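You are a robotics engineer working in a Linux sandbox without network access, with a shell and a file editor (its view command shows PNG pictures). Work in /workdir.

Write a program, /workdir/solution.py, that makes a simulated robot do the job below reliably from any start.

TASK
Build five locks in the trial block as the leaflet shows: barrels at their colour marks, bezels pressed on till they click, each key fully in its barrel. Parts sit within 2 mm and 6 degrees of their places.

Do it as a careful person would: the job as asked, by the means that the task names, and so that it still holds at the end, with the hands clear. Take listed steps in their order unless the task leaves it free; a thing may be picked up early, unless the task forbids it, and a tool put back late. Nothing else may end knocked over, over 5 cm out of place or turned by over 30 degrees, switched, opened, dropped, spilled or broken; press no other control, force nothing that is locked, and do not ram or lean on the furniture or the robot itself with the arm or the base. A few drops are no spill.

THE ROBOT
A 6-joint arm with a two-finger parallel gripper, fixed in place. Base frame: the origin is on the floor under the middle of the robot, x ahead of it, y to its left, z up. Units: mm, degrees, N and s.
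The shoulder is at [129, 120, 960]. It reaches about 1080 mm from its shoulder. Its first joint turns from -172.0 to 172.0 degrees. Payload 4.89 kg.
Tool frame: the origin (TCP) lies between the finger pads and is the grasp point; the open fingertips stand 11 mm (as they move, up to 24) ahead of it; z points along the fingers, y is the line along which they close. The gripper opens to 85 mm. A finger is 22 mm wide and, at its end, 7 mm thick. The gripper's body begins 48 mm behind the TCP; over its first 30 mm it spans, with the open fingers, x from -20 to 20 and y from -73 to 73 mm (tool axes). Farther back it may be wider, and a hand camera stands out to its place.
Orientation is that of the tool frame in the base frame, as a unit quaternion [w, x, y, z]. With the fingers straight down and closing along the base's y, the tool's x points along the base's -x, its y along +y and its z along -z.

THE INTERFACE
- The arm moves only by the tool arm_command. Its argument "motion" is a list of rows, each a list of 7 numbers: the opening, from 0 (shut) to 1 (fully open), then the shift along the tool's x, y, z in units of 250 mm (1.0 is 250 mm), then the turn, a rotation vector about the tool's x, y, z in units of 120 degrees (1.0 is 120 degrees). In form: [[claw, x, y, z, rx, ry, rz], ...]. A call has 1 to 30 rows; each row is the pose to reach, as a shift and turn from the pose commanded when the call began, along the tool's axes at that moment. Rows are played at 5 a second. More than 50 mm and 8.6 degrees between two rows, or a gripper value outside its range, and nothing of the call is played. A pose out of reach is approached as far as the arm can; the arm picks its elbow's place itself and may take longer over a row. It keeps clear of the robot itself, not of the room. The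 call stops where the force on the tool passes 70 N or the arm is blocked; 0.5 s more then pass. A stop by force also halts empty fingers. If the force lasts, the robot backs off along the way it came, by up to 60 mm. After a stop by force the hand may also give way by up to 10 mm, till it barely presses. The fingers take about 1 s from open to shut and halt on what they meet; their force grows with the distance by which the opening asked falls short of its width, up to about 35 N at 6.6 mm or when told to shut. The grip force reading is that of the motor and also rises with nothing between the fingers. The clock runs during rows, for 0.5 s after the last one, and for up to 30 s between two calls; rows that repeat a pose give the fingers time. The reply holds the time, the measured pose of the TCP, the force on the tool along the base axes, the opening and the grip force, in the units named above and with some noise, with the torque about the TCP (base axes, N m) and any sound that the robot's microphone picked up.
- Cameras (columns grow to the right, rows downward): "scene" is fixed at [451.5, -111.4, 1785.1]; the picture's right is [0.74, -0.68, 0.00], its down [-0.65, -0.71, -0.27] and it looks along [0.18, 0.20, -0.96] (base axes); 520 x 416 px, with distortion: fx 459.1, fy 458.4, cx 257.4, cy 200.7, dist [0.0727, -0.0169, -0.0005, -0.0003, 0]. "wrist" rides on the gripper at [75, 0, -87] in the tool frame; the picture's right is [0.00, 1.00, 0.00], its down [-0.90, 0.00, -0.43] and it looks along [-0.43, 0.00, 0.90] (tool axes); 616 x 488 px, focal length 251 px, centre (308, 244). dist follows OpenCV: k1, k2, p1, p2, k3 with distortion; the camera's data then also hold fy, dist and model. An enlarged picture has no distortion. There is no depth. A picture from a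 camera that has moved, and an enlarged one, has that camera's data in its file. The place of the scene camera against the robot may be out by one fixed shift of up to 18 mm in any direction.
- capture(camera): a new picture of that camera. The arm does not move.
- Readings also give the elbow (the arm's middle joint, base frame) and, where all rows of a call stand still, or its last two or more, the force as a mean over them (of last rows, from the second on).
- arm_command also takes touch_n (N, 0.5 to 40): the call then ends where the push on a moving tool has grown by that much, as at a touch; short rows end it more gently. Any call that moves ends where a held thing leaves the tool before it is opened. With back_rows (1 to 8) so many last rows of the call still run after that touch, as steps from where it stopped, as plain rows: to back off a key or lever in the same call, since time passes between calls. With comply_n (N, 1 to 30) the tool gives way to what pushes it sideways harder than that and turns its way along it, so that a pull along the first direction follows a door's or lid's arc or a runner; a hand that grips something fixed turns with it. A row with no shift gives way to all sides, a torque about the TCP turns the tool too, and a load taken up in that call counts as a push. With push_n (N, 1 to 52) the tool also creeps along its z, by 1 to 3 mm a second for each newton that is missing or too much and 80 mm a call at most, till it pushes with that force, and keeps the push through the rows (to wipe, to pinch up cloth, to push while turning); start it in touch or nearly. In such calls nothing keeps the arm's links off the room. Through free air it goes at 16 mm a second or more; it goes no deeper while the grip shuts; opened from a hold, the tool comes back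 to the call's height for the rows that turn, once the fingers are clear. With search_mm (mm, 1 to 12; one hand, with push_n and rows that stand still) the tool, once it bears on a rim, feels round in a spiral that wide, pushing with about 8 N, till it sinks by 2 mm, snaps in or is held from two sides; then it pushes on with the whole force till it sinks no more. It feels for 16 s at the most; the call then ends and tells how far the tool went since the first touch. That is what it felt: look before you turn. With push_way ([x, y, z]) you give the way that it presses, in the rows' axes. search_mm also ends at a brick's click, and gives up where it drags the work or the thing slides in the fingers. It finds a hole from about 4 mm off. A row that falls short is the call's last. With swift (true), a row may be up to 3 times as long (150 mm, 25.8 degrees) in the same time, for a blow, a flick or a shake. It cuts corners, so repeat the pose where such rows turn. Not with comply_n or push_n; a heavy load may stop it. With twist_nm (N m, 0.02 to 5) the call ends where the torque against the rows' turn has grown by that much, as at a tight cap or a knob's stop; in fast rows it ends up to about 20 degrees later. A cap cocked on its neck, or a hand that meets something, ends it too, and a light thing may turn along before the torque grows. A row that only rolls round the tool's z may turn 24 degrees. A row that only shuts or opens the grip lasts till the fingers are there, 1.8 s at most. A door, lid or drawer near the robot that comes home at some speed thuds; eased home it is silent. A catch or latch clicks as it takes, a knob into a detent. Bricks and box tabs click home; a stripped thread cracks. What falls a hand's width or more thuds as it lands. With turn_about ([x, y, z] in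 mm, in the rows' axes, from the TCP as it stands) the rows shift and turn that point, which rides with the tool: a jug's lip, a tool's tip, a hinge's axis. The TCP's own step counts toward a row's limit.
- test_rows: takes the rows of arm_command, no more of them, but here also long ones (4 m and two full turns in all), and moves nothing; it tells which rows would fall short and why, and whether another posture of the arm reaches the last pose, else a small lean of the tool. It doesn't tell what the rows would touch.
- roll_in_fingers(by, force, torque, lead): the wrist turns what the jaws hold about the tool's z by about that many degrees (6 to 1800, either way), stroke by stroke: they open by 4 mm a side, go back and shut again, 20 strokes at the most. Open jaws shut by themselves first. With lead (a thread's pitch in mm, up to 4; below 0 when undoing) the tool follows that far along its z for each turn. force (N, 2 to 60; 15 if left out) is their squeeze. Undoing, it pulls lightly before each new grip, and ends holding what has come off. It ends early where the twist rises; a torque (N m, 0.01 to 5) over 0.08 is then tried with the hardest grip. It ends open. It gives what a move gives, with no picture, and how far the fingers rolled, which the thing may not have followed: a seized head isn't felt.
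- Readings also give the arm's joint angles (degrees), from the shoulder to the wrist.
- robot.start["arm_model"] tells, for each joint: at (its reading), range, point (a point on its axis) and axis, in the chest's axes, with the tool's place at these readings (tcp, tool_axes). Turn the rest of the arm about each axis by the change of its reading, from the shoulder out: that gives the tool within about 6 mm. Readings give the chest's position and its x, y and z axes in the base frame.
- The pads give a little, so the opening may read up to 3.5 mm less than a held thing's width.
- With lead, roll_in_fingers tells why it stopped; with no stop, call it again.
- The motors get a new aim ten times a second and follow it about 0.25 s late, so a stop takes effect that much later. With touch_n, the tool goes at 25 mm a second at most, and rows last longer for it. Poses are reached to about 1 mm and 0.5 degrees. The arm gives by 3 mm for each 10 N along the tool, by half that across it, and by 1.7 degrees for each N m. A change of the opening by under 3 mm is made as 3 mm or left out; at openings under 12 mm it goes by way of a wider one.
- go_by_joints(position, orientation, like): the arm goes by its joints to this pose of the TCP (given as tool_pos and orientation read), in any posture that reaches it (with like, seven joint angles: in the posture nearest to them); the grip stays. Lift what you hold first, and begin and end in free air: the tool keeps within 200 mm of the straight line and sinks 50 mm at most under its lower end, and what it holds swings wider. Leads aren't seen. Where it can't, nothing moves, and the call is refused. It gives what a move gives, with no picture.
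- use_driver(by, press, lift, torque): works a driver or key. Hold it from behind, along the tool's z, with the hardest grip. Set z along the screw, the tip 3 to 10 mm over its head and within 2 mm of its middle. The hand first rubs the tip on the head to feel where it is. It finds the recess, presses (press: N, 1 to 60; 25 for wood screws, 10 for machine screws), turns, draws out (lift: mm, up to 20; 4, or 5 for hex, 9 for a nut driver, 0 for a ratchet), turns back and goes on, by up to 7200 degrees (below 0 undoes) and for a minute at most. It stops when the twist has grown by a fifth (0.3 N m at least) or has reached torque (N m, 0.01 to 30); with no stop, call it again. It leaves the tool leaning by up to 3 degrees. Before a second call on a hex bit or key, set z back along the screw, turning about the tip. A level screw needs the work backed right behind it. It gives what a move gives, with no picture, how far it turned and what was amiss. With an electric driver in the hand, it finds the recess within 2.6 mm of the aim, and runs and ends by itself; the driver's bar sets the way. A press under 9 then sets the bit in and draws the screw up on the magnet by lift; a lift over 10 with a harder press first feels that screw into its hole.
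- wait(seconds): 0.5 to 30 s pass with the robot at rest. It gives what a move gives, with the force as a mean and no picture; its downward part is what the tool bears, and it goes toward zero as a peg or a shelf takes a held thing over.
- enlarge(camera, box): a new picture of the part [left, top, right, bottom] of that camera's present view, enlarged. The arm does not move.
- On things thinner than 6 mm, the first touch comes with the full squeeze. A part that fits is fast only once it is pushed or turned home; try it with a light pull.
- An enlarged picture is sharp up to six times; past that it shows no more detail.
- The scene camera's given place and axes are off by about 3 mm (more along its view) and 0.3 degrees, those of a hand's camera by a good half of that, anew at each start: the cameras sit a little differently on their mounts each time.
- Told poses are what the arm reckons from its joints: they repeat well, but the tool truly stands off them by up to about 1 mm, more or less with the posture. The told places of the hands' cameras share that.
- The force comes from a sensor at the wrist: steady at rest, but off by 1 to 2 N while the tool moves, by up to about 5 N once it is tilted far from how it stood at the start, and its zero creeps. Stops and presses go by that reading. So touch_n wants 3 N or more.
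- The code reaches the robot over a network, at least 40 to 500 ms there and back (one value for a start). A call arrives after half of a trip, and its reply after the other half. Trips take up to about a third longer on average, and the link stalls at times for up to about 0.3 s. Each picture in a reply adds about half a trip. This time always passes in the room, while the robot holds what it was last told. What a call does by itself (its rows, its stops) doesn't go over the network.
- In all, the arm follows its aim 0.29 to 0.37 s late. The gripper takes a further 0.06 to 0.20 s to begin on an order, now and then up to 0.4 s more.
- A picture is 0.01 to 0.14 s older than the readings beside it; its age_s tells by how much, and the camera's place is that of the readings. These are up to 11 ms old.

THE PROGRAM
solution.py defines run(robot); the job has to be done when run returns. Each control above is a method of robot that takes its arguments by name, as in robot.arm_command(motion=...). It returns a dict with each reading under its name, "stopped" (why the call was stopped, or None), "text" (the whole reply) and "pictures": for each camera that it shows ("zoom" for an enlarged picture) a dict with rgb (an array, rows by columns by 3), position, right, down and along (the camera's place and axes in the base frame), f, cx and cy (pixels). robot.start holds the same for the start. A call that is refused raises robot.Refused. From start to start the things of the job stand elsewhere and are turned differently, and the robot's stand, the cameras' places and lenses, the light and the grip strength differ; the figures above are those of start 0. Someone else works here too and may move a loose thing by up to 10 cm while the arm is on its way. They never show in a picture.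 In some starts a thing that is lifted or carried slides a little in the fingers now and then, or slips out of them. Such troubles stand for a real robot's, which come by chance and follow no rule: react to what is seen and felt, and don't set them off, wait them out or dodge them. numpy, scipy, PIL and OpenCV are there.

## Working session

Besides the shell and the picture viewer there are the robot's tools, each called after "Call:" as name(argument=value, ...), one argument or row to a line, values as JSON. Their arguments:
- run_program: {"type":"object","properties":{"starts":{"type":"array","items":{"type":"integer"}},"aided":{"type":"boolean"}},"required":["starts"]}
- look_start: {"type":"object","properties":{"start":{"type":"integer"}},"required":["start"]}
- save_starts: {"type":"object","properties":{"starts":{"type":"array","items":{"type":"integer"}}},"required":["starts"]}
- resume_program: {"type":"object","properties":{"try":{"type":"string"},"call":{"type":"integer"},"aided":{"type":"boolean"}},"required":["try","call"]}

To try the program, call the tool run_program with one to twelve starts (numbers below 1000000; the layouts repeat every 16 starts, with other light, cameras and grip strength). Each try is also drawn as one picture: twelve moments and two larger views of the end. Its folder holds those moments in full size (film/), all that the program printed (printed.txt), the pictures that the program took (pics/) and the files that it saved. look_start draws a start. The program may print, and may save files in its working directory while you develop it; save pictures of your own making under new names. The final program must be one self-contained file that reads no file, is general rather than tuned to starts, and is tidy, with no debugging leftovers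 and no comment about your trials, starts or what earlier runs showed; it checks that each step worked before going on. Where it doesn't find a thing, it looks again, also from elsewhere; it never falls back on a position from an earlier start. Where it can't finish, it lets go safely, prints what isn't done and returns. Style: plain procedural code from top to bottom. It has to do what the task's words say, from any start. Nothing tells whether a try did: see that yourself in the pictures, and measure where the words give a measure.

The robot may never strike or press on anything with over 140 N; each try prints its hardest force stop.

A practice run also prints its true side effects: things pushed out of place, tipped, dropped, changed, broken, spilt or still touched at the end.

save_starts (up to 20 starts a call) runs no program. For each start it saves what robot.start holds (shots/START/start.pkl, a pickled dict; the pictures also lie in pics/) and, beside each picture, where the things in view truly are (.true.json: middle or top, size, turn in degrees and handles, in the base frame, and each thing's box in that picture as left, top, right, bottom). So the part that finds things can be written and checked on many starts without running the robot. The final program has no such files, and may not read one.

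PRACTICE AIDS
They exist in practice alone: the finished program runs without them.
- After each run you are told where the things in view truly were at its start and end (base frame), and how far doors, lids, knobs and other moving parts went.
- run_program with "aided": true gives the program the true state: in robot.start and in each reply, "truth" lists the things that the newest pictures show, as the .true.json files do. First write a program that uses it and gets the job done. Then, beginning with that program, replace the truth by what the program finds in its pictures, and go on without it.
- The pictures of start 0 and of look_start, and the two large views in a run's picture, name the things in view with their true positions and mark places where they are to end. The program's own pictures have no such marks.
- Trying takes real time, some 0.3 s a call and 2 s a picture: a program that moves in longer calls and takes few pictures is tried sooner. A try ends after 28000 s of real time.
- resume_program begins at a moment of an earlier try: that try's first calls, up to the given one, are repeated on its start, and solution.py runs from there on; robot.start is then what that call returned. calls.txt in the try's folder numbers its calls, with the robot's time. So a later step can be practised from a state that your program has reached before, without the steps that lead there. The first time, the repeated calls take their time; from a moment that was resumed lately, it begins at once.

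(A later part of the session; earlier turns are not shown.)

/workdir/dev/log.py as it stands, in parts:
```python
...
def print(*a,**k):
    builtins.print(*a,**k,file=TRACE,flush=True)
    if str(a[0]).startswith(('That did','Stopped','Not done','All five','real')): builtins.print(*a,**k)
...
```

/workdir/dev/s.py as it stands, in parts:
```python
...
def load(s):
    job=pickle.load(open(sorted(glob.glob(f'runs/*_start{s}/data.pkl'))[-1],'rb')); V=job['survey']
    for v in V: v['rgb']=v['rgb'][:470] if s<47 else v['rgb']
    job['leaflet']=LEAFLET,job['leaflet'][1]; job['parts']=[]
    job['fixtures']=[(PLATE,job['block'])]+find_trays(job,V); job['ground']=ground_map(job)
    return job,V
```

Call:
run_program(
  starts=[152,153,154,155,156,157,158,159,160,161,162,163],
)

```text
start 152: the program ran to its end; ended at 744 s after 512 calls; force stops 0; side effects: none; picture: runs/037_start152/film.png
truly, at the start (base frame, mm): lock housing middle [960.0, 231.0, 752.0], turned -74.0 degrees; red barrel middle [763.0, -26.0, 756.0], turned -108.0 degrees; lock housing middle [743.0, 301.0, 752.0], turned -37.0 degrees; yellow barrel middle [670.0, 252.0, 756.0], turned 102.0 degrees; lock housing middle [766.0, 249.0, 760.0], turned -161.0 degrees; green barrel middle [681.0, 39.0, 756.0], turned -118.0 degrees; lock housing middle [813.0, -40.0, 752.0], turned 105.0 degrees; blue barrel middle [720.0, 117.0, 764.0], turned -89.0 degrees; lock housing middle [903.0, 168.0, 752.0], turned 117.0 degrees; white barrel middle [677.0, 117.0, 756.0], turned 14.0 degrees; chrome bezel middle [723.0, -95.0, 751.0], turned -149.0 degrees; red trial key middle [805.0, -226.0, 776.0], turned -90.0 degrees; chrome bezel middle [664.0, -52.0, 745.0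], turned -3.0 degrees; yellow trial key middle [805.0, -326.0, 776.0], turned -90.0 degrees; chrome bezel middle [690.0, -209.0, 745.0], turned 154.0 degrees; green trial key middle [805.0, -176.0, 776.0], turned -90.0 degrees
truly, at the end (base frame, mm): red barrel middle [915.0, 52.0, 771.0], turned -90.0 degrees; yellow barrel middle [915.0, -4.0, 771.0], turned 89.0 degrees; green barrel middle [915.0, -60.0, 771.0], turned -91.0 degrees; lock housing middle [915.0, -172.0, 771.0], turned 89.0 degrees; blue barrel middle [915.0, -116.0, 771.0], turned -91.0 degrees; white barrel middle [915.0, -172.0, 771.0], turned 88.0 degrees; chrome bezel middle [915.0, 52.0, 784.0], turned 121.0 degrees; red trial key middle [915.0, 51.0, 786.0], turned -90.0 degrees; chrome bezel middle [915.0, -60.0, 784.0], turned 0.0 degrees; yellow trial key middle [915.0, -5.0, 786.0], turned -91.0 degrees; chrome bezel middle [915.0, -116.0, 784.0], turned 157.0 degrees; green trial key middle [915.0, -61.0, 786.0], turned -91.0 degrees; chrome bezel middle [915.0, -172.0, 784.0], turned -100.0 degrees; blue trial key middle [915.0, -117.0, 786.0], turned -90.0 degrees; chrome bezel middle [915.0, -4.0, 784.0], turned -155.0 degrees; white trial key middle [915.0, -172.0, 786.0], turned -90.0 degrees
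All five locks are built.

start 153: the program ran to its end; ended at 807 s after 534 calls; force stops 0; side effects: none; picture: runs/037_start153/film.png
truly, at the start (base frame, mm): lock housing middle [909.0, 139.0, 752.0], turned 59.0 degrees; red barrel middle [765.0, -9.0, 764.0], turned 11.0 degrees; lock housing middle [772.0, 114.0, 760.0], turned -38.0 degrees; yellow barrel middle [660.0, 149.0, 756.0], turned 159.0 degrees; lock housing middle [799.0, -94.0, 752.0], turned 31.0 degrees; green barrel middle [678.0, -84.0, 747.0], turned -38.0 degrees; lock housing middle [974.0, 226.0, 752.0], turned -111.0 degrees; blue barrel middle [675.0, 20.0, 756.0], turned -47.0 degrees; lock housing middle [850.0, -21.0, 752.0], turned -169.0 degrees; white barrel middle [675.0, 67.0, 756.0], turned -13.0 degrees; chrome bezel middle [719.0, -129.0, 749.0], turned -102.0 degrees; red trial key middle [824.0, -251.0, 776.0], turned -88.0 degrees; chrome bezel middle [786.0, -223.0, 753.0], turned -65.0 degrees; yellow trial key middle [827.0, -351.0, 776.0], turned -88.0 degrees; chrome bezel middle [680.0, -291.0, 745.0], turned -156.0 degrees; green trial key middle [822.0, -201.0, 776.0], turned -88.0 degrees
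truly, at the end (base frame, mm): red barrel middle [915.0, 2.0, 771.0], turned 90.0 degrees; yellow barrel middle [915.0, -54.0, 771.0], turned 90.0 degrees; lock housing middle [915.0, -222.0, 771.0], turned 90.0 degrees; green barrel middle [915.0, -110.0, 771.0], turned 90.0 degrees; blue barrel middle [915.0, -166.0, 771.0], turned -90.0 degrees; white barrel middle [915.0, -222.0, 771.0], turned -90.0 degrees; chrome bezel middle [915.0, 2.0, 784.0], turned -70.0 degrees; red trial key middle [915.0, 2.0, 786.0], turned -90.0 degrees; chrome bezel middle [915.0, -222.0, 784.0], turned -67.0 degrees; yellow trial key middle [915.0, -54.0, 786.0], turned -90.0 degrees; chrome bezel middle [915.0, -110.0, 784.0], turned -149.0 degrees; green trial key middle [915.0, -110.0, 786.0], turned -90.0 degrees; chrome bezel middle [915.0, -166.0, 784.0], turned -127.0 degrees; blue trial key middle [915.0, -167.0, 786.0], turned -90.0 degrees; chrome bezel middle [915.0, -54.0, 784.0], turned -91.0 degrees; white trial key middle [915.0, -222.0, 786.0], turned -90.0 degrees
All five locks are built.

start 154: the program ran to its end; ended at 997 s after 634 calls; force stops 0; side effects: none; picture: runs/037_start154/film.png
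truly, at the start (base frame, mm): lock housing middle [772.0, 303.0, 750.0], turned 168.0 degrees; red barrel middle [677.0, 63.0, 756.0], turned -126.0 degrees; lock housing middle [778.0, 148.0, 760.0], turned -121.0 degrees; yellow barrel middle [680.0, 295.0, 756.0], turned 153.0 degrees; lock housing middle [953.0, 217.0, 752.0], turned -125.0 degrees; green barrel middle [774.0, 48.0, 764.0], turned -137.0 degrees; lock housing middle [792.0, -7.0, 752.0], turned 173.0 degrees; blue barrel middle [674.0, 230.0, 756.0], turned 71.0 degrees; lock housing middle [736.0, 355.0, 752.0], turned 115.0 degrees; white barrel middle [716.0, 194.0, 764.0], turned 98.0 degrees; chrome bezel middle [703.0, -79.0, 750.0], turned -118.0 degrees; red trial key middle [805.0, -176.0, 776.0], turned -90.0 degrees; chrome bezel middle [673.0, -127.0, 745.0], turned -5.0 degrees; yellow trial key middle [805.0, -276.0, 776.0], turned -90.0 degrees; chrome bezel middle [673.0, -172.0, 745.0], turned 6.0 degrees; green trial key middle [805.0, -126.0, 776.0], turned -90.0 degrees
truly, at the end (base frame, mm): red barrel middle [915.0, 102.0, 771.0], turned -90.0 degrees; yellow barrel middle [915.0, 46.0, 771.0], turned 91.0 degrees; green barrel middle [915.0, -10.0, 771.0], turned -90.0 degrees; lock housing middle [915.0, -122.0, 771.0], turned 91.0 degrees; blue barrel middle [915.0, -67.0, 771.0], turned 90.0 degrees; white barrel middle [915.0, -122.0, 771.0], turned 91.0 degrees; chrome bezel middle [915.0, 46.0, 784.0], turned -115.0 degrees; red trial key middle [915.0, 102.0, 786.0], turned -90.0 degrees; chrome bezel middle [915.0, -122.0, 784.0], turned -11.0 degrees; yellow trial key middle [915.0, 45.0, 786.0], turned -89.0 degrees; chrome bezel middle [915.0, -10.0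, 784.0], turned 27.0 degrees; green trial key middle [915.0, -10.0, 786.0], turned -90.0 degrees; chrome bezel middle [915.0, 102.0, 784.0], turned -88.0 degrees; blue trial key middle [915.0, -67.0, 786.0], turned -90.0 degrees; chrome bezel middle [915.0, -66.0, 784.0], turned -106.0 degrees; white trial key middle [915.0, -122.0, 786.0], turned -90.0 degrees
That did not work: a bezel slipped out of the fingers
That did not work: no bezel is found where one was seen
All five locks are built.

start 155: the program ran to its end; ended at 880 s after 532 calls; force stops 0; side effects: none; picture: runs/037_start155/film.png
truly, at the start (base frame, mm): lock housing middle [789.0, 237.0, 752.0], turned 127.0 degrees; red barrel middle [735.0, 5.0, 764.0], turned -90.0 degrees; lock housing middle [930.0, 177.0, 752.0], turned 13.0 degrees; yellow barrel middle [733.0, 229.0, 756.0], turned -145.0 degrees; lock housing middle [774.0, -150.0, 752.0], turned -140.0 degrees; green barrel middle [788.0, -100.0, 756.0], turned -85.0 degrees; lock housing middle [724.0, -160.0, 752.0], turned 148.0 degrees; blue barrel middle [681.0, -47.0, 756.0], turned -130.0 degrees; lock housing middle [876.0, 90.0, 752.0], turned -42.0 degrees; white barrel middle [659.0, 68.0, 756.0], turned -177.0 degrees; chrome bezel middle [673.0, -123.0, 745.0], turned 176.0 degrees; red trial key middle [818.0, -320.0, 776.0], turned -90.0 degrees; chrome bezel middle [666.0, -276.0, 745.0], turned -176.0 degrees; yellow trial key middle [818.0, -420.0, 776.0], turned -90.0 degrees; chrome bezel middle [748.0, -318.0, 753.0], turned -90.0 degrees; green trial key middle [819.0, -270.0, 776.0], turned -90.0 degrees
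truly, at the end (base frame, mm): red barrel middle [915.0, 2.0, 771.0], turned -90.0 degrees; yellow barrel middle [915.0, -54.0, 771.0], turned -89.0 degrees; lock housing middle [915.0, -222.0, 771.0], turned -88.0 degrees; green barrel middle [915.0, -110.0, 771.0], turned -87.0 degrees; blue barrel middle [915.0, -166.0, 771.0], turned -90.0 degrees; chrome bezel middle [915.0, -166.0, 784.0], turned 176.0 degrees; red trial key middle [915.0, 2.0, 786.0], turned -90.0 degrees; chrome bezel middle [915.0, -110.0, 784.0], turned 175.0 degrees; yellow trial key middle [915.0, -54.0, 786.0], turned -90.0 degrees; chrome bezel middle [915.0, -222.0, 784.0], turned -95.0 degrees; green trial key middle [915.0, -110.0, 786.0], turned -90.0 degrees; chrome bezel middle [915.0, -54.0, 784.0], turned -169.0 degrees; blue trial key middle [915.0, -166.0, 786.0], turned -90.0 degrees; chrome bezel middle [915.0, 2.0, 784.0], turned -10.0 degrees; white trial key middle [915.0, -222.0, 786.0], turned -90.0 degrees; leaflet middle [1090.0, -131.0, 873.0], turned -100.0 degrees
That did not work: the fingers did not close on the part
All five locks are built.

start 156: the program ran to its end; ended at 811 s after 536 calls; force stops 0; side effects: none; picture: runs/037_start156/film.png
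truly, at the start (base frame, mm): lock housing middle [827.0, -153.0, 760.0], turned 137.0 degrees; red barrel middle [826.0, -62.0, 764.0], turned 19.0 degrees; lock housing middle [832.0, -102.0, 760.0], turned 94.0 degrees; yellow barrel middle [853.0, 234.0, 756.0], turned 141.0 degrees; lock housing middle [822.0, -203.0, 752.0], turned 47.0 degrees; green barrel middle [723.0, -19.0, 756.0], turned -103.0 degrees; lock housing middle [726.0, -91.0, 752.0], turned -66.0 degrees; blue barrel middle [733.0, 67.0, 756.0], turned -117.0 degrees; lock housing middle [1013.0, 126.0, 752.0], turned 113.0 degrees; white barrel middle [942.0, 142.0, 756.0], turned -5.0 degrees; chrome bezel middle [757.0, -211.0, 745.0], turned 73.0 degrees; red trial key middle [871.0, -392.0, 776.0], turned -86.0 degrees; chrome bezel middle [798.0, -347.0, 753.0], turned -86.0 degrees; yellow trial key middle [879.0, -492.0, 776.0], turned -86.0 degrees; chrome bezel middle [731.0, -273.0, 745.0], turned -115.0 degrees; green trial key middle [868.0, -342.0, 776.0], turned -86.0 degrees
truly, at the end (base frame, mm): red barrel middle [965.0, -48.0, 771.0], turned 90.0 degrees; yellow barrel middle [965.0, -104.0, 771.0], turned 89.0 degrees; lock housing middle [965.0, -272.0, 771.0], turned 90.0 degrees; green barrel middle [965.0, -160.0, 771.0], turned -89.0 degrees; blue barrel middle [965.0, -216.0, 771.0], turned -90.0 degrees; white barrel middle [965.0, -272.0, 771.0], turned -90.0 degrees; chrome bezel middle [965.0, -216.0, 784.0], turned 72.0 degrees; red trial key middle [965.0, -48.0, 786.0], turned -90.0 degrees; chrome bezel middle [965.0, -272.0, 784.0], turned -85.0 degrees; yellow trial key middle [965.0, -104.0, 786.0], turned -90.0 degrees; chrome bezel middle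 [965.0, -160.0, 784.0], turned -113.0 degrees; green trial key middle [965.0, -160.0, 786.0], turned -90.0 degrees; chrome bezel middle [965.0, -48.0, 784.0], turned 171.0 degrees; blue trial key middle [965.0, -216.0, 786.0], turned -90.0 degrees; chrome bezel middle [965.0, -104.0, 784.0], turned -21.0 degrees; white trial key middle [965.0, -272.0, 786.0], turned -90.0 degrees
All five locks are built.

start 157: the program ran to its end; ended at 930 s after 602 calls; force stops 0; side effects: none; picture: runs/037_start157/film.png
truly, at the start (base frame, mm): lock housing middle [917.0, 76.0, 752.0], turned 135.0 degrees; red barrel middle [666.0, -1.0, 756.0], turned -139.0 degrees; lock housing middle [674.0, 76.0, 752.0], turned -158.0 degrees; yellow barrel middle [753.0, 213.0, 756.0], turned -162.0 degrees; lock housing middle [824.0, -111.0, 750.0], turned -176.0 degrees; green barrel middle [780.0, -56.0, 764.0], turned -59.0 degrees; lock housing middle [855.0, 293.0, 752.0], turned -52.0 degrees; blue barrel middle [778.0, 59.0, 764.0], turned -80.0 degrees; lock housing middle [679.0, -84.0, 752.0], turned -108.0 degrees; white barrel middle [677.0, 134.0, 756.0], turned -49.0 degrees; chrome bezel middle [743.0, -129.0, 745.0], turned 35.0 degrees; red trial key middle [805.0, -276.0, 776.0], turned -90.0 degrees; chrome bezel middle [664.0, -258.0, 745.0], turned -54.0 degrees; yellow trial key middle [805.0, -376.0, 776.0], turned -90.0 degrees; chrome bezel middle [735.0, -275.0, 753.0], turned -90.0 degrees; green trial key middle [805.0, -226.0, 776.0], turned -90.0 degrees
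truly, at the end (base frame, mm): red barrel middle [915.0, 2.0, 771.0], turned -91.0 degrees; yellow barrel middle [915.0, -54.0, 771.0], turned -89.0 degrees; green barrel middle [915.0, -110.0, 771.0], turned -91.0 degrees; blue barrel middle [915.0, -166.0, 771.0], turned -90.0 degrees; lock housing middle [915.0, -222.0, 771.0], turned -90.0 degrees; white barrel middle [915.0, -222.0, 771.0], turned -90.0 degrees; chrome bezel middle [915.0, -166.0, 784.0], turned 110.0 degrees; red trial key middle [915.0, 2.0, 786.0], turned -90.0 degrees; chrome bezel middle [915.0, -110.0, 784.0], turned -67.0 degrees; yellow trial key middle [915.0, -54.0, 786.0], turned -90.0 degrees; chrome bezel middle [915.0, -222.0, 784.0], turned -98.0 degrees; green trial key middle [915.0, -110.0, 786.0], turned -90.0 degrees; chrome bezel middle [915.0, -54.0, 784.0], turned 53.0 degrees; blue trial key middle [915.0, -166.0, 786.0], turned -90.0 degrees; chrome bezel middle [915.0, 2.0, 784.0], turned 112.0 degrees; white trial key middle [915.0, -222.0, 786.0], turned -90.0 degrees
That did not work: a bezel slipped out of the fingers
That did not work: a bezel slipped out of the fingers
All five locks are built.

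start 158: the program ran to its end; ended at 807 s after 522 calls; force stops 0; side effects: none; picture: runs/037_start158/film.png
truly, at the start (base frame, mm): lock housing middle [787.0, 198.0, 752.0], turned -79.0 degrees; red barrel middle [780.0, -147.0, 756.0], turned 167.0 degrees; lock housing middle [803.0, -200.0, 752.0], turned -42.0 degrees; yellow barrel middle [675.0, 93.0, 756.0], turned -120.0 degrees; lock housing middle [666.0, -16.0, 752.0], turned 65.0 degrees; green barrel middle [724.0, -124.0, 756.0], turned 47.0 degrees; lock housing middle [759.0, -205.0, 752.0], turned -180.0 degrees; blue barrel middle [758.0, 19.0, 764.0], turned 52.0 degrees; lock housing middle [888.0, 45.0, 752.0], turned 62.0 degrees; white barrel middle [675.0, 28.0, 756.0], turned 171.0 degrees; chrome bezel middle [708.0, -175.0, 745.0], turned -80.0 degrees; red trial key middle [828.0, -378.0, 776.0], turned -80.0 degrees; chrome bezel middle [752.0, -316.0, 753.0], turned -9.0 degrees; yellow trial key middle [845.0, -477.0, 776.0], turned -80.0 degrees; chrome bezel middle [759.0, -389.0, 753.0], turned -80.0 degrees; green trial key middle [820.0, -329.0, 776.0], turned -80.0 degrees
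truly, at the end (base frame, mm): red barrel middle [915.0, -48.0, 771.0], turned 92.0 degrees; lock housing middle [915.0, -272.0, 771.0], turned -88.0 degrees; green barrel middle [915.0, -160.0, 771.0], turned -92.0 degrees; blue barrel middle [915.0, -216.0, 771.0], turned 90.0 degrees; white barrel middle [915.0, -272.0, 771.0], turned 91.0 degrees; chrome bezel middle [915.0, -160.0, 784.0], turned -72.0 degrees; red trial key middle [915.0, -48.0, 786.0], turned -90.0 degrees; chrome bezel middle [915.0, -272.0, 784.0], turned -4.0 degrees; yellow trial key middle [915.0, -104.0, 786.0], turned -90.0 degrees; chrome bezel middle [915.0, -216.0, 784.0], turned -84.0 degrees; green trial key middle [915.0, -160.0, 786.0], turned -90.0 degrees; chrome bezel middle [915.0, -104.0, 784.0], turned -90.0 degrees; blue trial key middle [915.0, -217.0, 786.0], turned -89.0 degrees; chrome bezel middle [915.0, -48.0, 784.0], turned 42.0 degrees; white trial key middle [915.0, -272.0, 786.0], turned -90.0 degrees; leaflet middle [1066.0, -167.0, 873.0], turned -91.0 degrees
All five locks are built.

start 159: the program ran to its end; ended at 1366 s after 770 calls; force stops 0; side effects: none; picture: runs/037_start159/film.png
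truly, at the start (base frame, mm): lock housing middle [695.0, 94.0, 750.0], turned 84.0 degrees; red barrel middle [755.0, -76.0, 764.0], turned -122.0 degrees; lock housing middle [932.0, 97.0, 752.0], turned -11.0 degrees; yellow barrel middle [674.0, 187.0, 756.0], turned -113.0 degrees; lock housing middle [720.0, -154.0, 752.0], turned -18.0 degrees; green barrel middle [780.0, -150.0, 756.0], turned 108.0 degrees; lock housing middle [989.0, 108.0, 752.0], turned 23.0 degrees; blue barrel middle [669.0, -24.0, 756.0], turned 135.0 degrees; lock housing middle [688.0, -91.0, 752.0], turned 15.0 degrees; white barrel middle [657.0, 43.0, 756.0], turned 61.0 degrees; chrome bezel middle [751.0, -216.0, 753.0], turned -88.0 degrees; red trial key middle [825.0, -314.0, 776.0], turned -88.0 degrees; chrome bezel middle [683.0, -289.0, 745.0], turned -32.0 degrees; yellow trial key middle [828.0, -414.0, 776.0], turned -88.0 degrees; chrome bezel middle [735.0, -320.0, 753.0], turned 85.0 degrees; green trial key middle [823.0, -264.0, 776.0], turned -88.0 degrees
truly, at the end (base frame, mm): red barrel middle [915.0, -48.0, 771.0], turned -92.0 degrees; yellow barrel middle [915.0, -104.0, 771.0], turned -90.0 degrees; lock housing middle [915.0, -272.0, 771.0], turned 90.0 degrees; green barrel middle [915.0, -160.0, 771.0], turned 90.0 degrees; blue barrel middle [915.0, -216.0, 771.0], turned 90.0 degrees; white barrel middle [915.0, -272.0, 771.0], turned 90.0 degrees; chrome bezel middle [915.0, -272.0, 784.0], turned -86.0 degrees; red trial key middle [915.0, -48.0, 786.0], turned -90.0 degrees; chrome bezel middle [915.0, -160.0, 784.0], turned -22.0 degrees; yellow trial key middle [915.0, -104.0, 786.0], turned -89.0 degrees; chrome bezel middle [915.0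, -216.0, 784.0], turned 82.0 degrees; green trial key middle [915.0, -160.0, 786.0], turned -90.0 degrees; chrome bezel middle [915.0, -104.0, 784.0], turned -6.0 degrees; blue trial key middle [915.0, -217.0, 786.0], turned -91.0 degrees; chrome bezel middle [915.0, -48.0, 784.0], turned -112.0 degrees; white trial key middle [915.0, -273.0, 786.0], turned -90.0 degrees
That did not work: a housing lies where the camera cannot get to
That did not work: a housing lies where the camera cannot get to
That did not work: a barrel lies where the camera cannot get to
That did not work: the fingers did not close on the part
That did not work: the fingers did not close on the part
That did not work: a barrel slipped out of the fingers
That did not work: a key slipped out of the fingers
All five locks are built.

start 160: the program ran to its end; ended at 1682 s after 909 calls; force stops 0; side effects: ls housing2 on the floor; picture: runs/037_start160/film.png
truly, at the start (base frame, mm): lock housing middle [723.0, -56.0, 750.0], turned -171.0 degrees; red barrel middle [579.0, 40.0, 756.0], turned 59.0 degrees; lock housing middle [753.0, 167.0, 752.0], turned 24.0 degrees; yellow barrel middle [694.0, 264.0, 756.0], turned 95.0 degrees; lock housing middle [551.0, 124.0, 752.0], turned -27.0 degrees; green barrel middle [668.0, -79.0, 756.0], turned 12.0 degrees; lock housing middle [709.0, -85.0, 752.0], turned 75.0 degrees; blue barrel middle [654.0, 108.0, 764.0], turned -16.0 degrees; lock housing middle [599.0, 248.0, 752.0], turned 122.0 degrees; white barrel middle [583.0, 125.0, 747.0], turned 85.0 degrees; chrome bezel middle [605.0, -57.0, 745.0], turned -122.0 degrees; red trial key middle [731.0, -262.0, 776.0], turned -80.0 degrees; chrome bezel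 middle [660.0, -198.0, 753.0], turned -44.0 degrees; yellow trial key middle [749.0, -360.0, 776.0], turned -80.0 degrees; chrome bezel middle [591.0, -237.0, 745.0], turned 153.0 degrees; green trial key middle [723.0, -213.0, 776.0], turned -80.0 degrees
truly, at the end (base frame, mm): red barrel middle [815.0, 52.0, 771.0], turned 90.0 degrees; yellow barrel middle [815.0, -4.0, 771.0], turned 90.0 degrees; green barrel middle [668.0, -79.0, 756.0], turned 12.0 degrees; lock housing middle [815.0, -172.0, 771.0], turned 89.0 degrees; blue barrel middle [815.0, -116.0, 771.0], turned -90.0 degrees; white barrel middle [815.0, -172.0, 771.0], turned -90.0 degrees; chrome bezel middle [815.0, -4.0, 784.0], turned -112.0 degrees; red trial key middle [815.0, 52.0, 786.0], turned -90.0 degrees; chrome bezel middle [815.0, -172.0, 784.0], turned -47.0 degrees; yellow trial key middle [815.0, -4.0, 786.0], turned -90.0 degrees; chrome bezel middle [815.0, 52.0, 784.0], turned 157.0 degrees; chrome bezel middle [815.0, -116.0, 784.0], turned -79.0 degrees; blue trial key middle [815.0, -116.0, 786.0], turned -90.0 degrees; white trial key middle [815.0, -172.0, 786.0], turned -90.0 degrees; leaflet middle [1030.0, 26.0, 873.0], turned -105.0 degrees; barrel board middle [670.0, 105.0, 750.0], turned -90.0 degrees
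That did not work: a housing slipped out of the fingers
That did not work: a housing slipped out of the fingers
That did not work: the fingers did not close on the part
That did not work: no housing is found where one was seen
That did not work: the fingers met something on their way down
That did not work: the fingers did not close on the part
That did not work: a housing is no longer where it was
That did not work: a housing is no longer where it was
Not done: housing 3, barrel 3, bezel 3, key 3

start 161: the program ran to its end; ended at 941 s after 518 calls; force stops 0; side effects: none; picture: runs/037_start161/film.png
truly, at the start (base frame, mm): lock housing middle [649.0, -141.0, 752.0], turned 124.0 degrees; red barrel middle [712.0, 35.0, 764.0], turned 170.0 degrees; lock housing middle [843.0, 235.0, 752.0], turned 155.0 degrees; yellow barrel middle [753.0, 258.0, 756.0], turned -32.0 degrees; lock housing middle [695.0, 246.0, 752.0], turned 103.0 degrees; green barrel middle [752.0, -144.0, 756.0], turned -123.0 degrees; lock housing middle [635.0, -93.0, 752.0], turned -68.0 degrees; blue barrel middle [634.0, 125.0, 756.0], turned 28.0 degrees; lock housing middle [624.0, -363.0, 752.0], turned -112.0 degrees; white barrel middle [715.0, 158.0, 764.0], turned -83.0 degrees; chrome bezel middle [695.0, -243.0, 753.0], turned -64.0 degrees; red trial key middle [782.0, -301.0, 776.0], turned -81.0 degrees; chrome bezel middle [615.0, -208.0, 745.0], turned -86.0 degrees; yellow trial key middle [799.0, -400.0, 776.0], turned -81.0 degrees; chrome bezel middle [677.0, -320.0, 749.0], turned -136.0 degrees; green trial key middle [774.0, -252.0, 776.0], turned -81.0 degrees
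truly, at the end (base frame, mm): lock housing middle [865.0, -222.0, 771.0], turned 90.0 degrees; red barrel middle [865.0, 2.0, 771.0], turned 91.0 degrees; yellow barrel middle [865.0, -54.0, 771.0], turned -90.0 degrees; green barrel middle [865.0, -110.0, 771.0], turned -90.0 degrees; blue barrel middle [865.0, -166.0, 771.0], turned 91.0 degrees; white barrel middle [865.0, -222.0, 771.0], turned -90.0 degrees; chrome bezel middle [865.0, -166.0, 784.0], turned -67.0 degrees; red trial key middle [865.0, 2.0, 786.0], turned -90.0 degrees; chrome bezel middle [865.0, -110.0, 784.0], turned -85.0 degrees; yellow trial key middle [865.0, -55.0, 786.0], turned -89.0 degrees; chrome bezel middle [865.0, 2.0, 784.0], turned -147.0 degrees; green trial key middle [865.0, -111.0, 786.0], turned -90.0 degrees; chrome bezel middle [865.0, -222.0, 784.0], turned 179.0 degrees; blue trial key middle [865.0, -167.0, 786.0], turned -89.0 degrees; chrome bezel middle [865.0, -54.0, 784.0], turned -70.0 degrees; white trial key middle [865.0, -222.0, 786.0], turned -90.0 degrees
All five locks are built.

start 162: the program ran to its end; ended at 855 s after 505 calls; force stops 0; side effects: none; picture: runs/037_start162/film.png
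truly, at the start (base frame, mm): lock housing middle [847.0, 33.0, 752.0], turned -175.0 degrees; red barrel middle [685.0, -95.0, 764.0], turned -90.0 degrees; lock housing middle [710.0, 147.0, 752.0], turned -147.0 degrees; yellow barrel middle [630.0, 134.0, 756.0], turned -138.0 degrees; lock housing middle [613.0, -244.0, 752.0], turned 137.0 degrees; green barrel middle [790.0, -190.0, 756.0], turned 21.0 degrees; lock housing middle [807.0, -17.0, 752.0], turned 28.0 degrees; blue barrel middle [670.0, -199.0, 756.0], turned -163.0 degrees; lock housing middle [627.0, -173.0, 752.0], turned 143.0 degrees; white barrel middle [623.0, -117.0, 756.0], turned 94.0 degrees; chrome bezel middle [619.0, -300.0, 745.0], turned -2.0 degrees; red trial key middle [755.0, -376.0, 776.0], turned -90.0 degrees; chrome bezel middle [685.0, -325.0, 753.0], turned -90.0 degrees; yellow trial key middle [755.0, -476.0, 776.0], turned -90.0 degrees; chrome bezel middle [648.0, -375.0, 749.0], turned 128.0 degrees; green trial key middle [755.0, -326.0, 776.0], turned -90.0 degrees
truly, at the end (base frame, mm): red barrel middle [865.0, -98.0, 771.0], turned -90.0 degrees; yellow barrel middle [865.0, -154.0, 771.0], turned -89.0 degrees; lock housing middle [865.0, -322.0, 771.0], turned 90.0 degrees; green barrel middle [865.0, -210.0, 771.0], turned 89.0 degrees; blue barrel middle [865.0, -266.0, 771.0], turned -90.0 degrees; white barrel middle [865.0, -322.0, 771.0], turned 90.0 degrees; chrome bezel middle [865.0, -266.0, 784.0], turned 1.0 degrees; red trial key middle [866.0, -98.0, 786.0], turned -90.0 degrees; chrome bezel middle [865.0, -322.0, 784.0], turned -96.0 degrees; yellow trial key middle [865.0, -154.0, 786.0], turned -90.0 degrees; chrome bezel middle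 [865.0, -98.0, 784.0], turned 131.0 degrees; green trial key middle [865.0, -210.0, 786.0], turned -91.0 degrees; chrome bezel middle [865.0, -210.0, 784.0], turned 158.0 degrees; blue trial key middle [865.0, -267.0, 786.0], turned -90.0 degrees; chrome bezel middle [865.0, -154.0, 784.0], turned 158.0 degrees; white trial key middle [865.0, -322.0, 786.0], turned -90.0 degrees
All five locks are built.

start 163: the program ran to its end; ended at 912 s after 557 calls; force stops 0; side effects: none; picture: runs/037_start163/film.png
truly, at the start (base frame, mm): lock housing middle [768.0, 44.0, 752.0], turned -122.0 degrees; red barrel middle [579.0, -44.0, 747.0], turned 98.0 degrees; lock housing middle [608.0, -163.0, 752.0], turned 112.0 degrees; yellow barrel middle [584.0, 141.0, 756.0], turned 80.0 degrees; lock housing middle [752.0, -153.0, 752.0], turned -71.0 degrees; green barrel middle [580.0, -115.0, 756.0], turned -114.0 degrees; lock housing middle [659.0, 83.0, 760.0], turned 140.0 degrees; blue barrel middle [585.0, 31.0, 756.0], turned -17.0 degrees; lock housing middle [677.0, -161.0, 752.0], turned 39.0 degrees; white barrel middle [579.0, 91.0, 756.0], turned -48.0 degrees; chrome bezel middle [635.0, -225.0, 753.0], turned -90.0 degrees; red trial key middle [705.0, -326.0, 776.0], turned -90.0 degrees; chrome bezel middle [582.0, -247.0, 745.0], turned -78.0 degrees; yellow trial key middle [705.0, -426.0, 776.0], turned -90.0 degrees; chrome bezel middle [602.0, -344.0, 750.0], turned -163.0 degrees; green trial key middle [705.0, -276.0, 776.0], turned -90.0 degrees
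truly, at the end (base frame, mm): red barrel middle [815.0, -48.0, 771.0], turned -91.0 degrees; lock housing middle [815.0, -272.0, 771.0], turned -90.0 degrees; green barrel middle [815.0, -160.0, 771.0], turned -91.0 degrees; blue barrel middle [815.0, -216.0, 771.0], turned -90.0 degrees; white barrel middle [815.0, -272.0, 771.0], turned -90.0 degrees; chrome bezel middle [815.0, -272.0, 784.0], turned -94.0 degrees; red trial key middle [815.0, -48.0, 786.0], turned -91.0 degrees; chrome bezel middle [815.0, -216.0, 784.0], turned -69.0 degrees; yellow trial key middle [815.0, -104.0, 786.0], turned -90.0 degrees; chrome bezel middle [815.0, -48.0, 784.0], turned -165.0 degrees; green trial key middle [815.0, -160.0, 786.0], turned -90.0 degrees; chrome bezel middle [815.0, -104.0, 784.0], turned 130.0 degrees; blue trial key middle [815.0, -216.0, 786.0], turned -90.0 degrees; chrome bezel middle [815.0, -160.0, 784.0], turned 111.0 degrees; white trial key middle [815.0, -273.0, 786.0], turned -90.0 degrees; leaflet middle [1038.0, -185.0, 873.0], turned -83.0 degrees
That did not work: the fingers met something on their way down
All five locks are built.
```

```bash
cd /workdir && ls runs/037_start160 runs/037_start160/film && cat runs/037_start160/printed.txt && cat src/*.py | cmp - solution.py && echo same && wc -l solution.py
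```

```text
runs/037_start160:
calls.txt
film
film.png
pics
printed.txt
solution.py

runs/037_start160/film:
00_0s.png
01_36s.png
02_105s.png
03_151s.png
04_249s.png
05_378s.png
06_488s.png
07_679s.png
08_974s.png
09_1278s.png
10_1491s.png
11_1682s.png
That did not work: a housing slipped out of the fingers
That did not work: a housing slipped out of the fingers
That did not work: the fingers did not close on the part
That did not work: no housing is found where one was seen
That did not work: the fingers met something on their way down
That did not work: the fingers did not close on the part
That did not work: a housing is no longer where it was
That did not work: a housing is no longer where it was
Not done: housing 3, barrel 3, bezel 3, key 3
same
1878 solution.py
```

View /workdir/runs/037_start160/film.png

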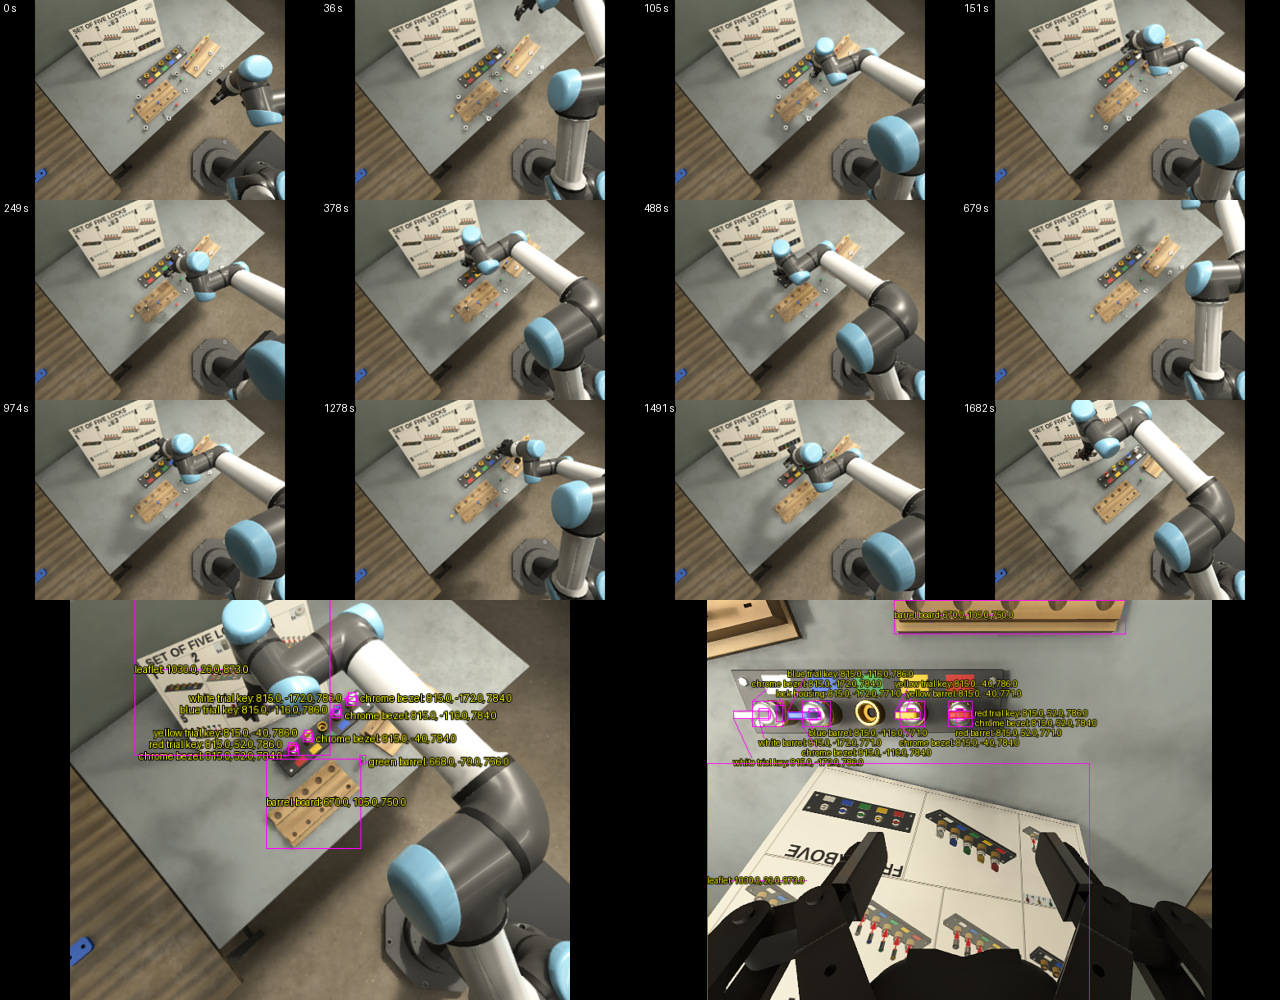

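```bash
cd /workdir && wc -l runs/037_start160/calls.txt && sed -n 1,200p runs/037_start160/calls.txt | cut -c1-200; ls runs/037_start160/pics | head -150 | tr '\n' ' '
```

```text
909 runs/037_start160/calls.txt
1 2.6 s arm_command
2 2.6 s capture
3 6.8 s arm_command
4 6.8 s enlarge
5 8.9 s arm_command
6 8.9 s enlarge
7 10.9 s arm_command
8 11.0 s enlarge
9 14.8 s arm_command
10 14.9 s enlarge
11 16.4 s arm_command
12 16.5 s enlarge
13 18.1 s arm_command
14 18.2 s enlarge
15 19.8 s arm_command
16 19.9 s enlarge
17 21.4 s arm_command
18 21.5 s enlarge
19 23.9 s arm_command
20 24.0 s enlarge
21 25.6 s arm_command
22 25.6 s enlarge
23 28.1 s arm_command
24 28.2 s enlarge
25 29.7 s arm_command
26 29.8 s enlarge
27 31.4 s arm_command
28 31.4 s enlarge
29 33.0 s arm_command
30 33.1 s enlarge
31 34.6 s arm_command
32 34.7 s enlarge
33 36.4 s arm_command
34 36.5 s enlarge
35 38.2 s arm_command
36 38.3 s enlarge
37 40.0 s arm_command
38 40.0 s enlarge
39 42.3 s arm_command
40 42.4 s enlarge
41 43.9 s arm_command
42 44.0 s enlarge
43 45.6 s arm_command
44 45.6 s enlarge
45 47.2 s arm_command
46 47.3 s enlarge
47 48.8 s arm_command
48 48.9 s enlarge
49 50.5 s arm_command
50 50.5 s enlarge
51 61.1 s arm_command
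52 61.2 s enlarge
53 63.4 s arm_command
54 63.4 s enlarge
55 64.7 s arm_command
56 64.8 s enlarge
57 66.1 s arm_command
58 66.1 s enlarge
59 67.4 s arm_command
60 67.5 s enlarge
61 98.1 s arm_command
62 98.1 s enlarge
63 99.7 s arm_command
64 99.8 s enlarge
65 102.4 s arm_command
66 102.5 s enlarge
67 104.8 s arm_command
68 106.9 s arm_command
69 108.6 s arm_command
70 112.1 s arm_command
71 112.2 s enlarge
72 114.0 s arm_command
73 116.9 s arm_command
74 118.2 s arm_command
75 119.4 s arm_command
76 121.2 s arm_command
77 121.3 s enlarge
78 122.8 s arm_command
79 122.9 s enlarge
80 126.9 s arm_command
81 127.0 s enlarge
82 129.5 s arm_command
83 129.6 s enlarge
84 132.2 s arm_command
85 132.3 s enlarge
86 134.5 s arm_command
87 136.6 s arm_command
88 138.1 s arm_command
89 142.0 s arm_command
90 142.0 s enlarge
91 143.9 s arm_command
92 146.6 s arm_command
93 147.9 s arm_command
94 149.0 s arm_command
95 150.8 s arm_command
96 150.8 s enlarge
97 152.2 s arm_command
98 152.3 s enlarge
99 156.1 s arm_command
100 156.2 s enlarge
101 157.8 s arm_command
102 157.8 s enlarge
103 159.6 s arm_command
104 159.7 s enlarge
105 161.9 s arm_command
106 164.0 s arm_command
107 165.5 s arm_command
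108 168.2 s arm_command
109 169.4 s wait
110 171.0 s arm_command
111 171.0 s enlarge
112 172.4 s arm_command
113 172.5 s enlarge
114 173.8 s arm_command
115 173.9 s enlarge
116 175.5 s arm_command
117 175.6 s enlarge
118 177.8 s arm_command
119 177.9 s enlarge
120 179.3 s arm_command
121 179.3 s enlarge
122 196.0 s arm_command
123 196.1 s enlarge
124 198.5 s arm_command
125 198.6 s enlarge
126 200.8 s arm_command
127 202.9 s arm_command
128 204.6 s arm_command
129 206.6 s arm_command
130 207.9 s wait
131 209.4 s arm_command
132 209.5 s enlarge
133 210.8 s arm_command
134 210.9 s enlarge
135 212.3 s arm_command
136 212.3 s enlarge
137 214.2 s arm_command
138 214.2 s enlarge
139 215.6 s arm_command
140 215.6 s enlarge
141 217.2 s arm_command
142 217.2 s enlarge
143 248.8 s arm_command
144 248.8 s enlarge
145 250.4 s arm_command
146 250.5 s enlarge
147 268.7 s arm_command
148 268.7 s enlarge
149 270.7 s arm_command
150 272.8 s arm_command
151 274.5 s arm_command
152 276.4 s arm_command
153 277.3 s arm_command
154 280.4 s arm_command
155 280.4 s enlarge
156 281.8 s arm_command
157 281.9 s enlarge
158 283.2 s arm_command
159 283.3 s enlarge
160 284.9 s arm_command
161 284.9 s enlarge
162 286.3 s arm_command
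163 286.4 s enlarge
164 287.8 s arm_command
165 287.8 s enlarge
166 319.5 s arm_command
167 319.5 s enlarge
168 321.1 s arm_command
169 321.2 s enlarge
170 336.9 s arm_command
171 336.9 s enlarge
172 339.0 s arm_command
173 341.1 s arm_command
174 342.6 s arm_command
175 348.6 s arm_command
176 348.6 s enlarge
177 351.2 s arm_command
178 351.3 s enlarge
179 353.8 s arm_command
180 353.8 s enlarge
181 355.8 s arm_command
182 358.8 s arm_command
183 360.3 s arm_command
184 361.4 s arm_command
185 363.9 s arm_command
186 363.9 s enlarge
187 365.5 s arm_command
188 365.6 s enlarge
189 367.2 s arm_command
190 367.3 s enlarge
191 369.4 s arm_command
192 371.5 s arm_command
193 373.0 s arm_command
194 377.8 s arm_command
195 377.8 s enlarge
196 379.7 s arm_command
197 382.2 s arm_command
198 383.7 s arm_command
199 384.8 s arm_command
200 386.6 s arm_command
000_scene.json 000_scene.png 000_wrist.json 000_wrist.png 002_wrist.json 002_wrist.png 005_zoom.json 005_zoom.png 007_zoom.json 007_zoom.png 009_zoom.json 009_zoom.png 012_zoom.json 012_zoom.png 014_zoom.json 014_zoom.png 016_zoom.json 016_zoom.png 018_zoom.json 018_zoom.png 021_zoom.json 021_zoom.png 023_zoom.json 023_zoom.png 026_zoom.json 026_zoom.png 028_zoom.json 028_zoom.png 030_zoom.json 030_zoom.png 033_zoom.json 033_zoom.png 035_zoom.json 035_zoom.png 037_zoom.json 037_zoom.png 040_zoom.json 040_zoom.png 042_zoom.json 042_zoom.png 044_zoom.json 044_zoom.png 047_zoom.json 047_zoom.png 049_zoom.json 049_zoom.png 051_zoom.json 051_zoom.png 053_zoom.json 053_zoom.png 056_zoom.json 056_zoom.png 058_zoom.json 058_zoom.png 061_zoom.json 061_zoom.png 063_zoom.json 063_zoom.png 065_zoom.json 065_zoom.png 067_zoom.json 067_zoom.png 070_zoom.json 070_zoom.png 073_zoom.json 073_zoom.png 075_zoom.json 075_zoom.png 077_zoom.json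 077_zoom.png 084_zoom.json 084_zoom.png 091_zoom.json 091_zoom.png 093_zoom.json 093_zoom.png 096_zoom.json 096_zoom.png 098_zoom.json 098_zoom.png 100_zoom.json 100_zoom.png 107_zoom.json 107_zoom.png 114_zoom.json 114_zoom.png 116_zoom.json 116_zoom.png 118_zoom.json 118_zoom.png 120_zoom.json 120_zoom.png 123_zoom.json 123_zoom.png 131_zoom.json 131_zoom.png 133_zoom.json 133_zoom.png 135_zoom.json 135_zoom.png 137_zoom.json 137_zoom.png 140_zoom.json 140_zoom.png 142_zoom.json 142_zoom.png 145_zoom.json 145_zoom.png 147_zoom.json 147_zoom.png 155_zoom.json 155_zoom.png 157_zoom.json 157_zoom.png 159_zoom.json 159_zoom.png 161_zoom.json 161_zoom.png 163_zoom.json 163_zoom.png 165_zoom.json 165_zoom.png 168_zoom.json 168_zoom.png 170_zoom.json 170_zoom.png 173_zoom.json 173_zoom.png 180_zoom.json 180_zoom.png 182_zoom.json 182_zoom.png 185_zoom.json 185_zoom.png 187_zoom.json 187_zoom.png 189_zoom.json 189_zoom.png 191_zoom.json 191_zoom.png 194_zoom.json 194_zoom.png 196_zoom.json 196_zoom.png 199_zoom.json 199_zoom.png 204_zoom.json 204_zoom.png 206_zoom.json 206_zoom.png 
```

View /workdir/runs/037_start163/film.png

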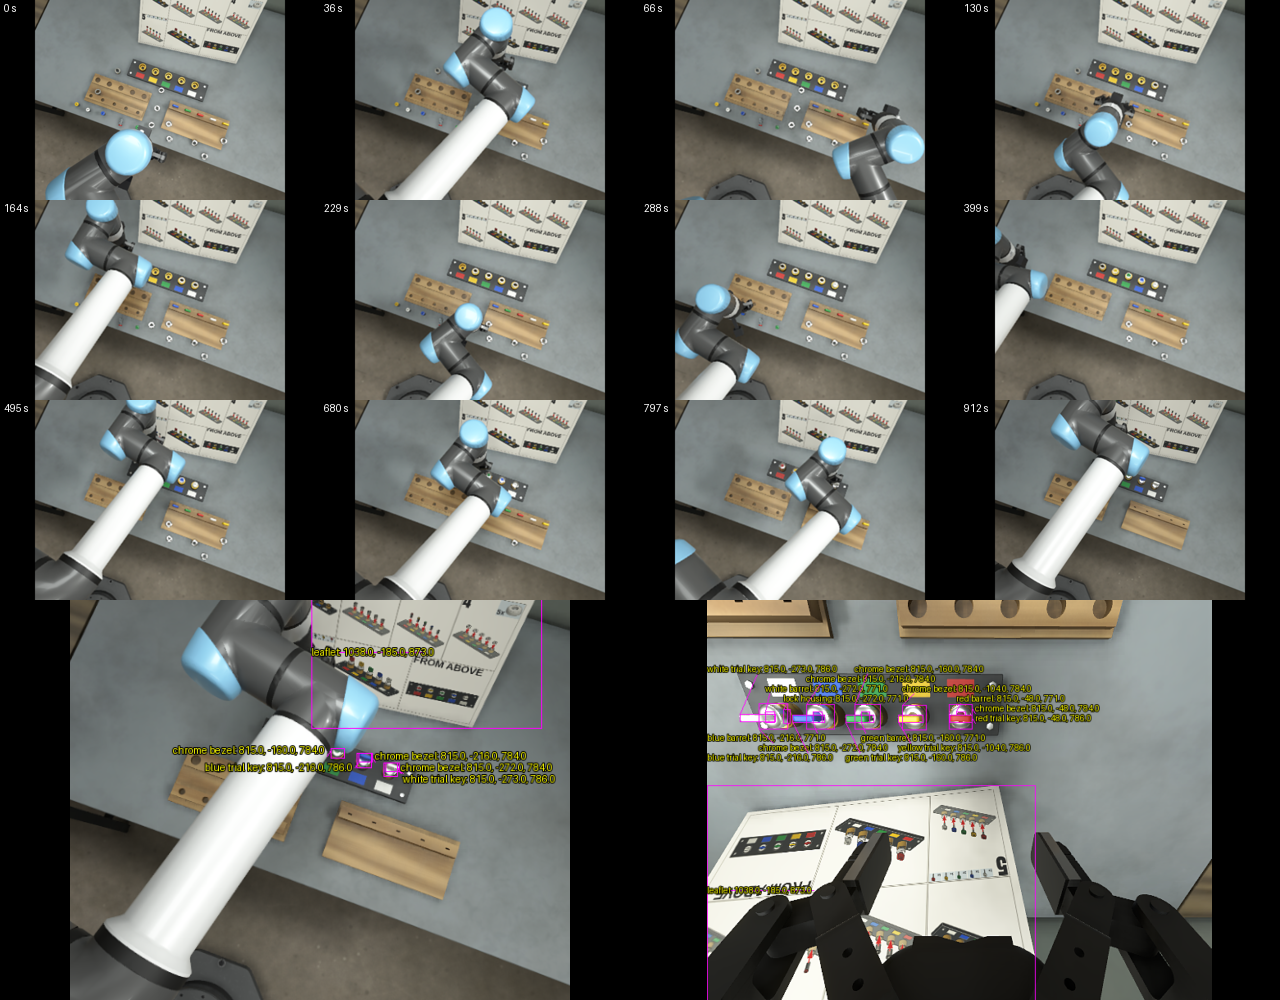

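```bash
cd /workdir && ls runs/037_start160/pics/*.png | sed -n 45,110p | xargs -n1 basename | tr '\n' ' '; cat > /tmp/m.py <<'E'
import glob, json, os
from PIL import Image, ImageDraw
fs = sorted(glob.glob('runs/037_start160/pics/*.png'), key=lambda f: int(os.path.basename(f).split('_')[0]))
sel = [f for f in fs if 114 <= int(os.path.basename(f).split('_')[0]) <= 215]
W, H = 260, 206
n = len(sel); C = 7; R = (n + C - 1) // C
im = Image.new('RGB', (W * C, H * R))
d = ImageDraw.Draw(im)
for i, f in enumerate(sel):
    a = Image.open(f).convert('RGB'); a.thumbnail((W, H))
    im.paste(a, (W * (i % C), H * (i // C)))
    j = json.load(open(f[:-4] + '.json'))
    d.text((W * (i % C) + 2, H * (i // C) + 2), os.path.basename(f)[:3] + ' ' + str([round(v) for v in j.get('position', [])]), fill=(255, 255, 0))
im.save('/tmp/m160.png'); print(im.size, n)
E
python3 /tmp/m.py
```

```text
118_zoom.png 120_zoom.png 123_zoom.png 131_zoom.png 133_zoom.png 135_zoom.png 137_zoom.png 140_zoom.png 142_zoom.png 145_zoom.png 147_zoom.png 155_zoom.png 157_zoom.png 159_zoom.png 161_zoom.png 163_zoom.png 165_zoom.png 168_zoom.png 170_zoom.png 173_zoom.png 180_zoom.png 182_zoom.png 185_zoom.png 187_zoom.png 189_zoom.png 191_zoom.png 194_zoom.png 196_zoom.png 199_zoom.png 204_zoom.png 206_zoom.png 208_zoom.png 215_zoom.png 217_zoom.png 219_zoom.png 225_zoom.png 231_zoom.png 233_zoom.png 235_zoom.png 237_zoom.png 240_zoom.png 245_zoom.png 251_zoom.png 254_zoom.png 256_zoom.png 261_zoom.png 264_zoom.png 270_zoom.png 272_zoom.png 274_zoom.png 279_zoom.png 286_zoom.png 288_zoom.png 290_zoom.png 292_zoom.png 294_zoom.png 296_zoom.png 299_zoom.png 301_zoom.png 303_zoom.png 305_zoom.png 307_zoom.png 309_zoom.png 311_zoom.png 313_zoom.png 316_zoom.png (1820, 1030) 35
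```

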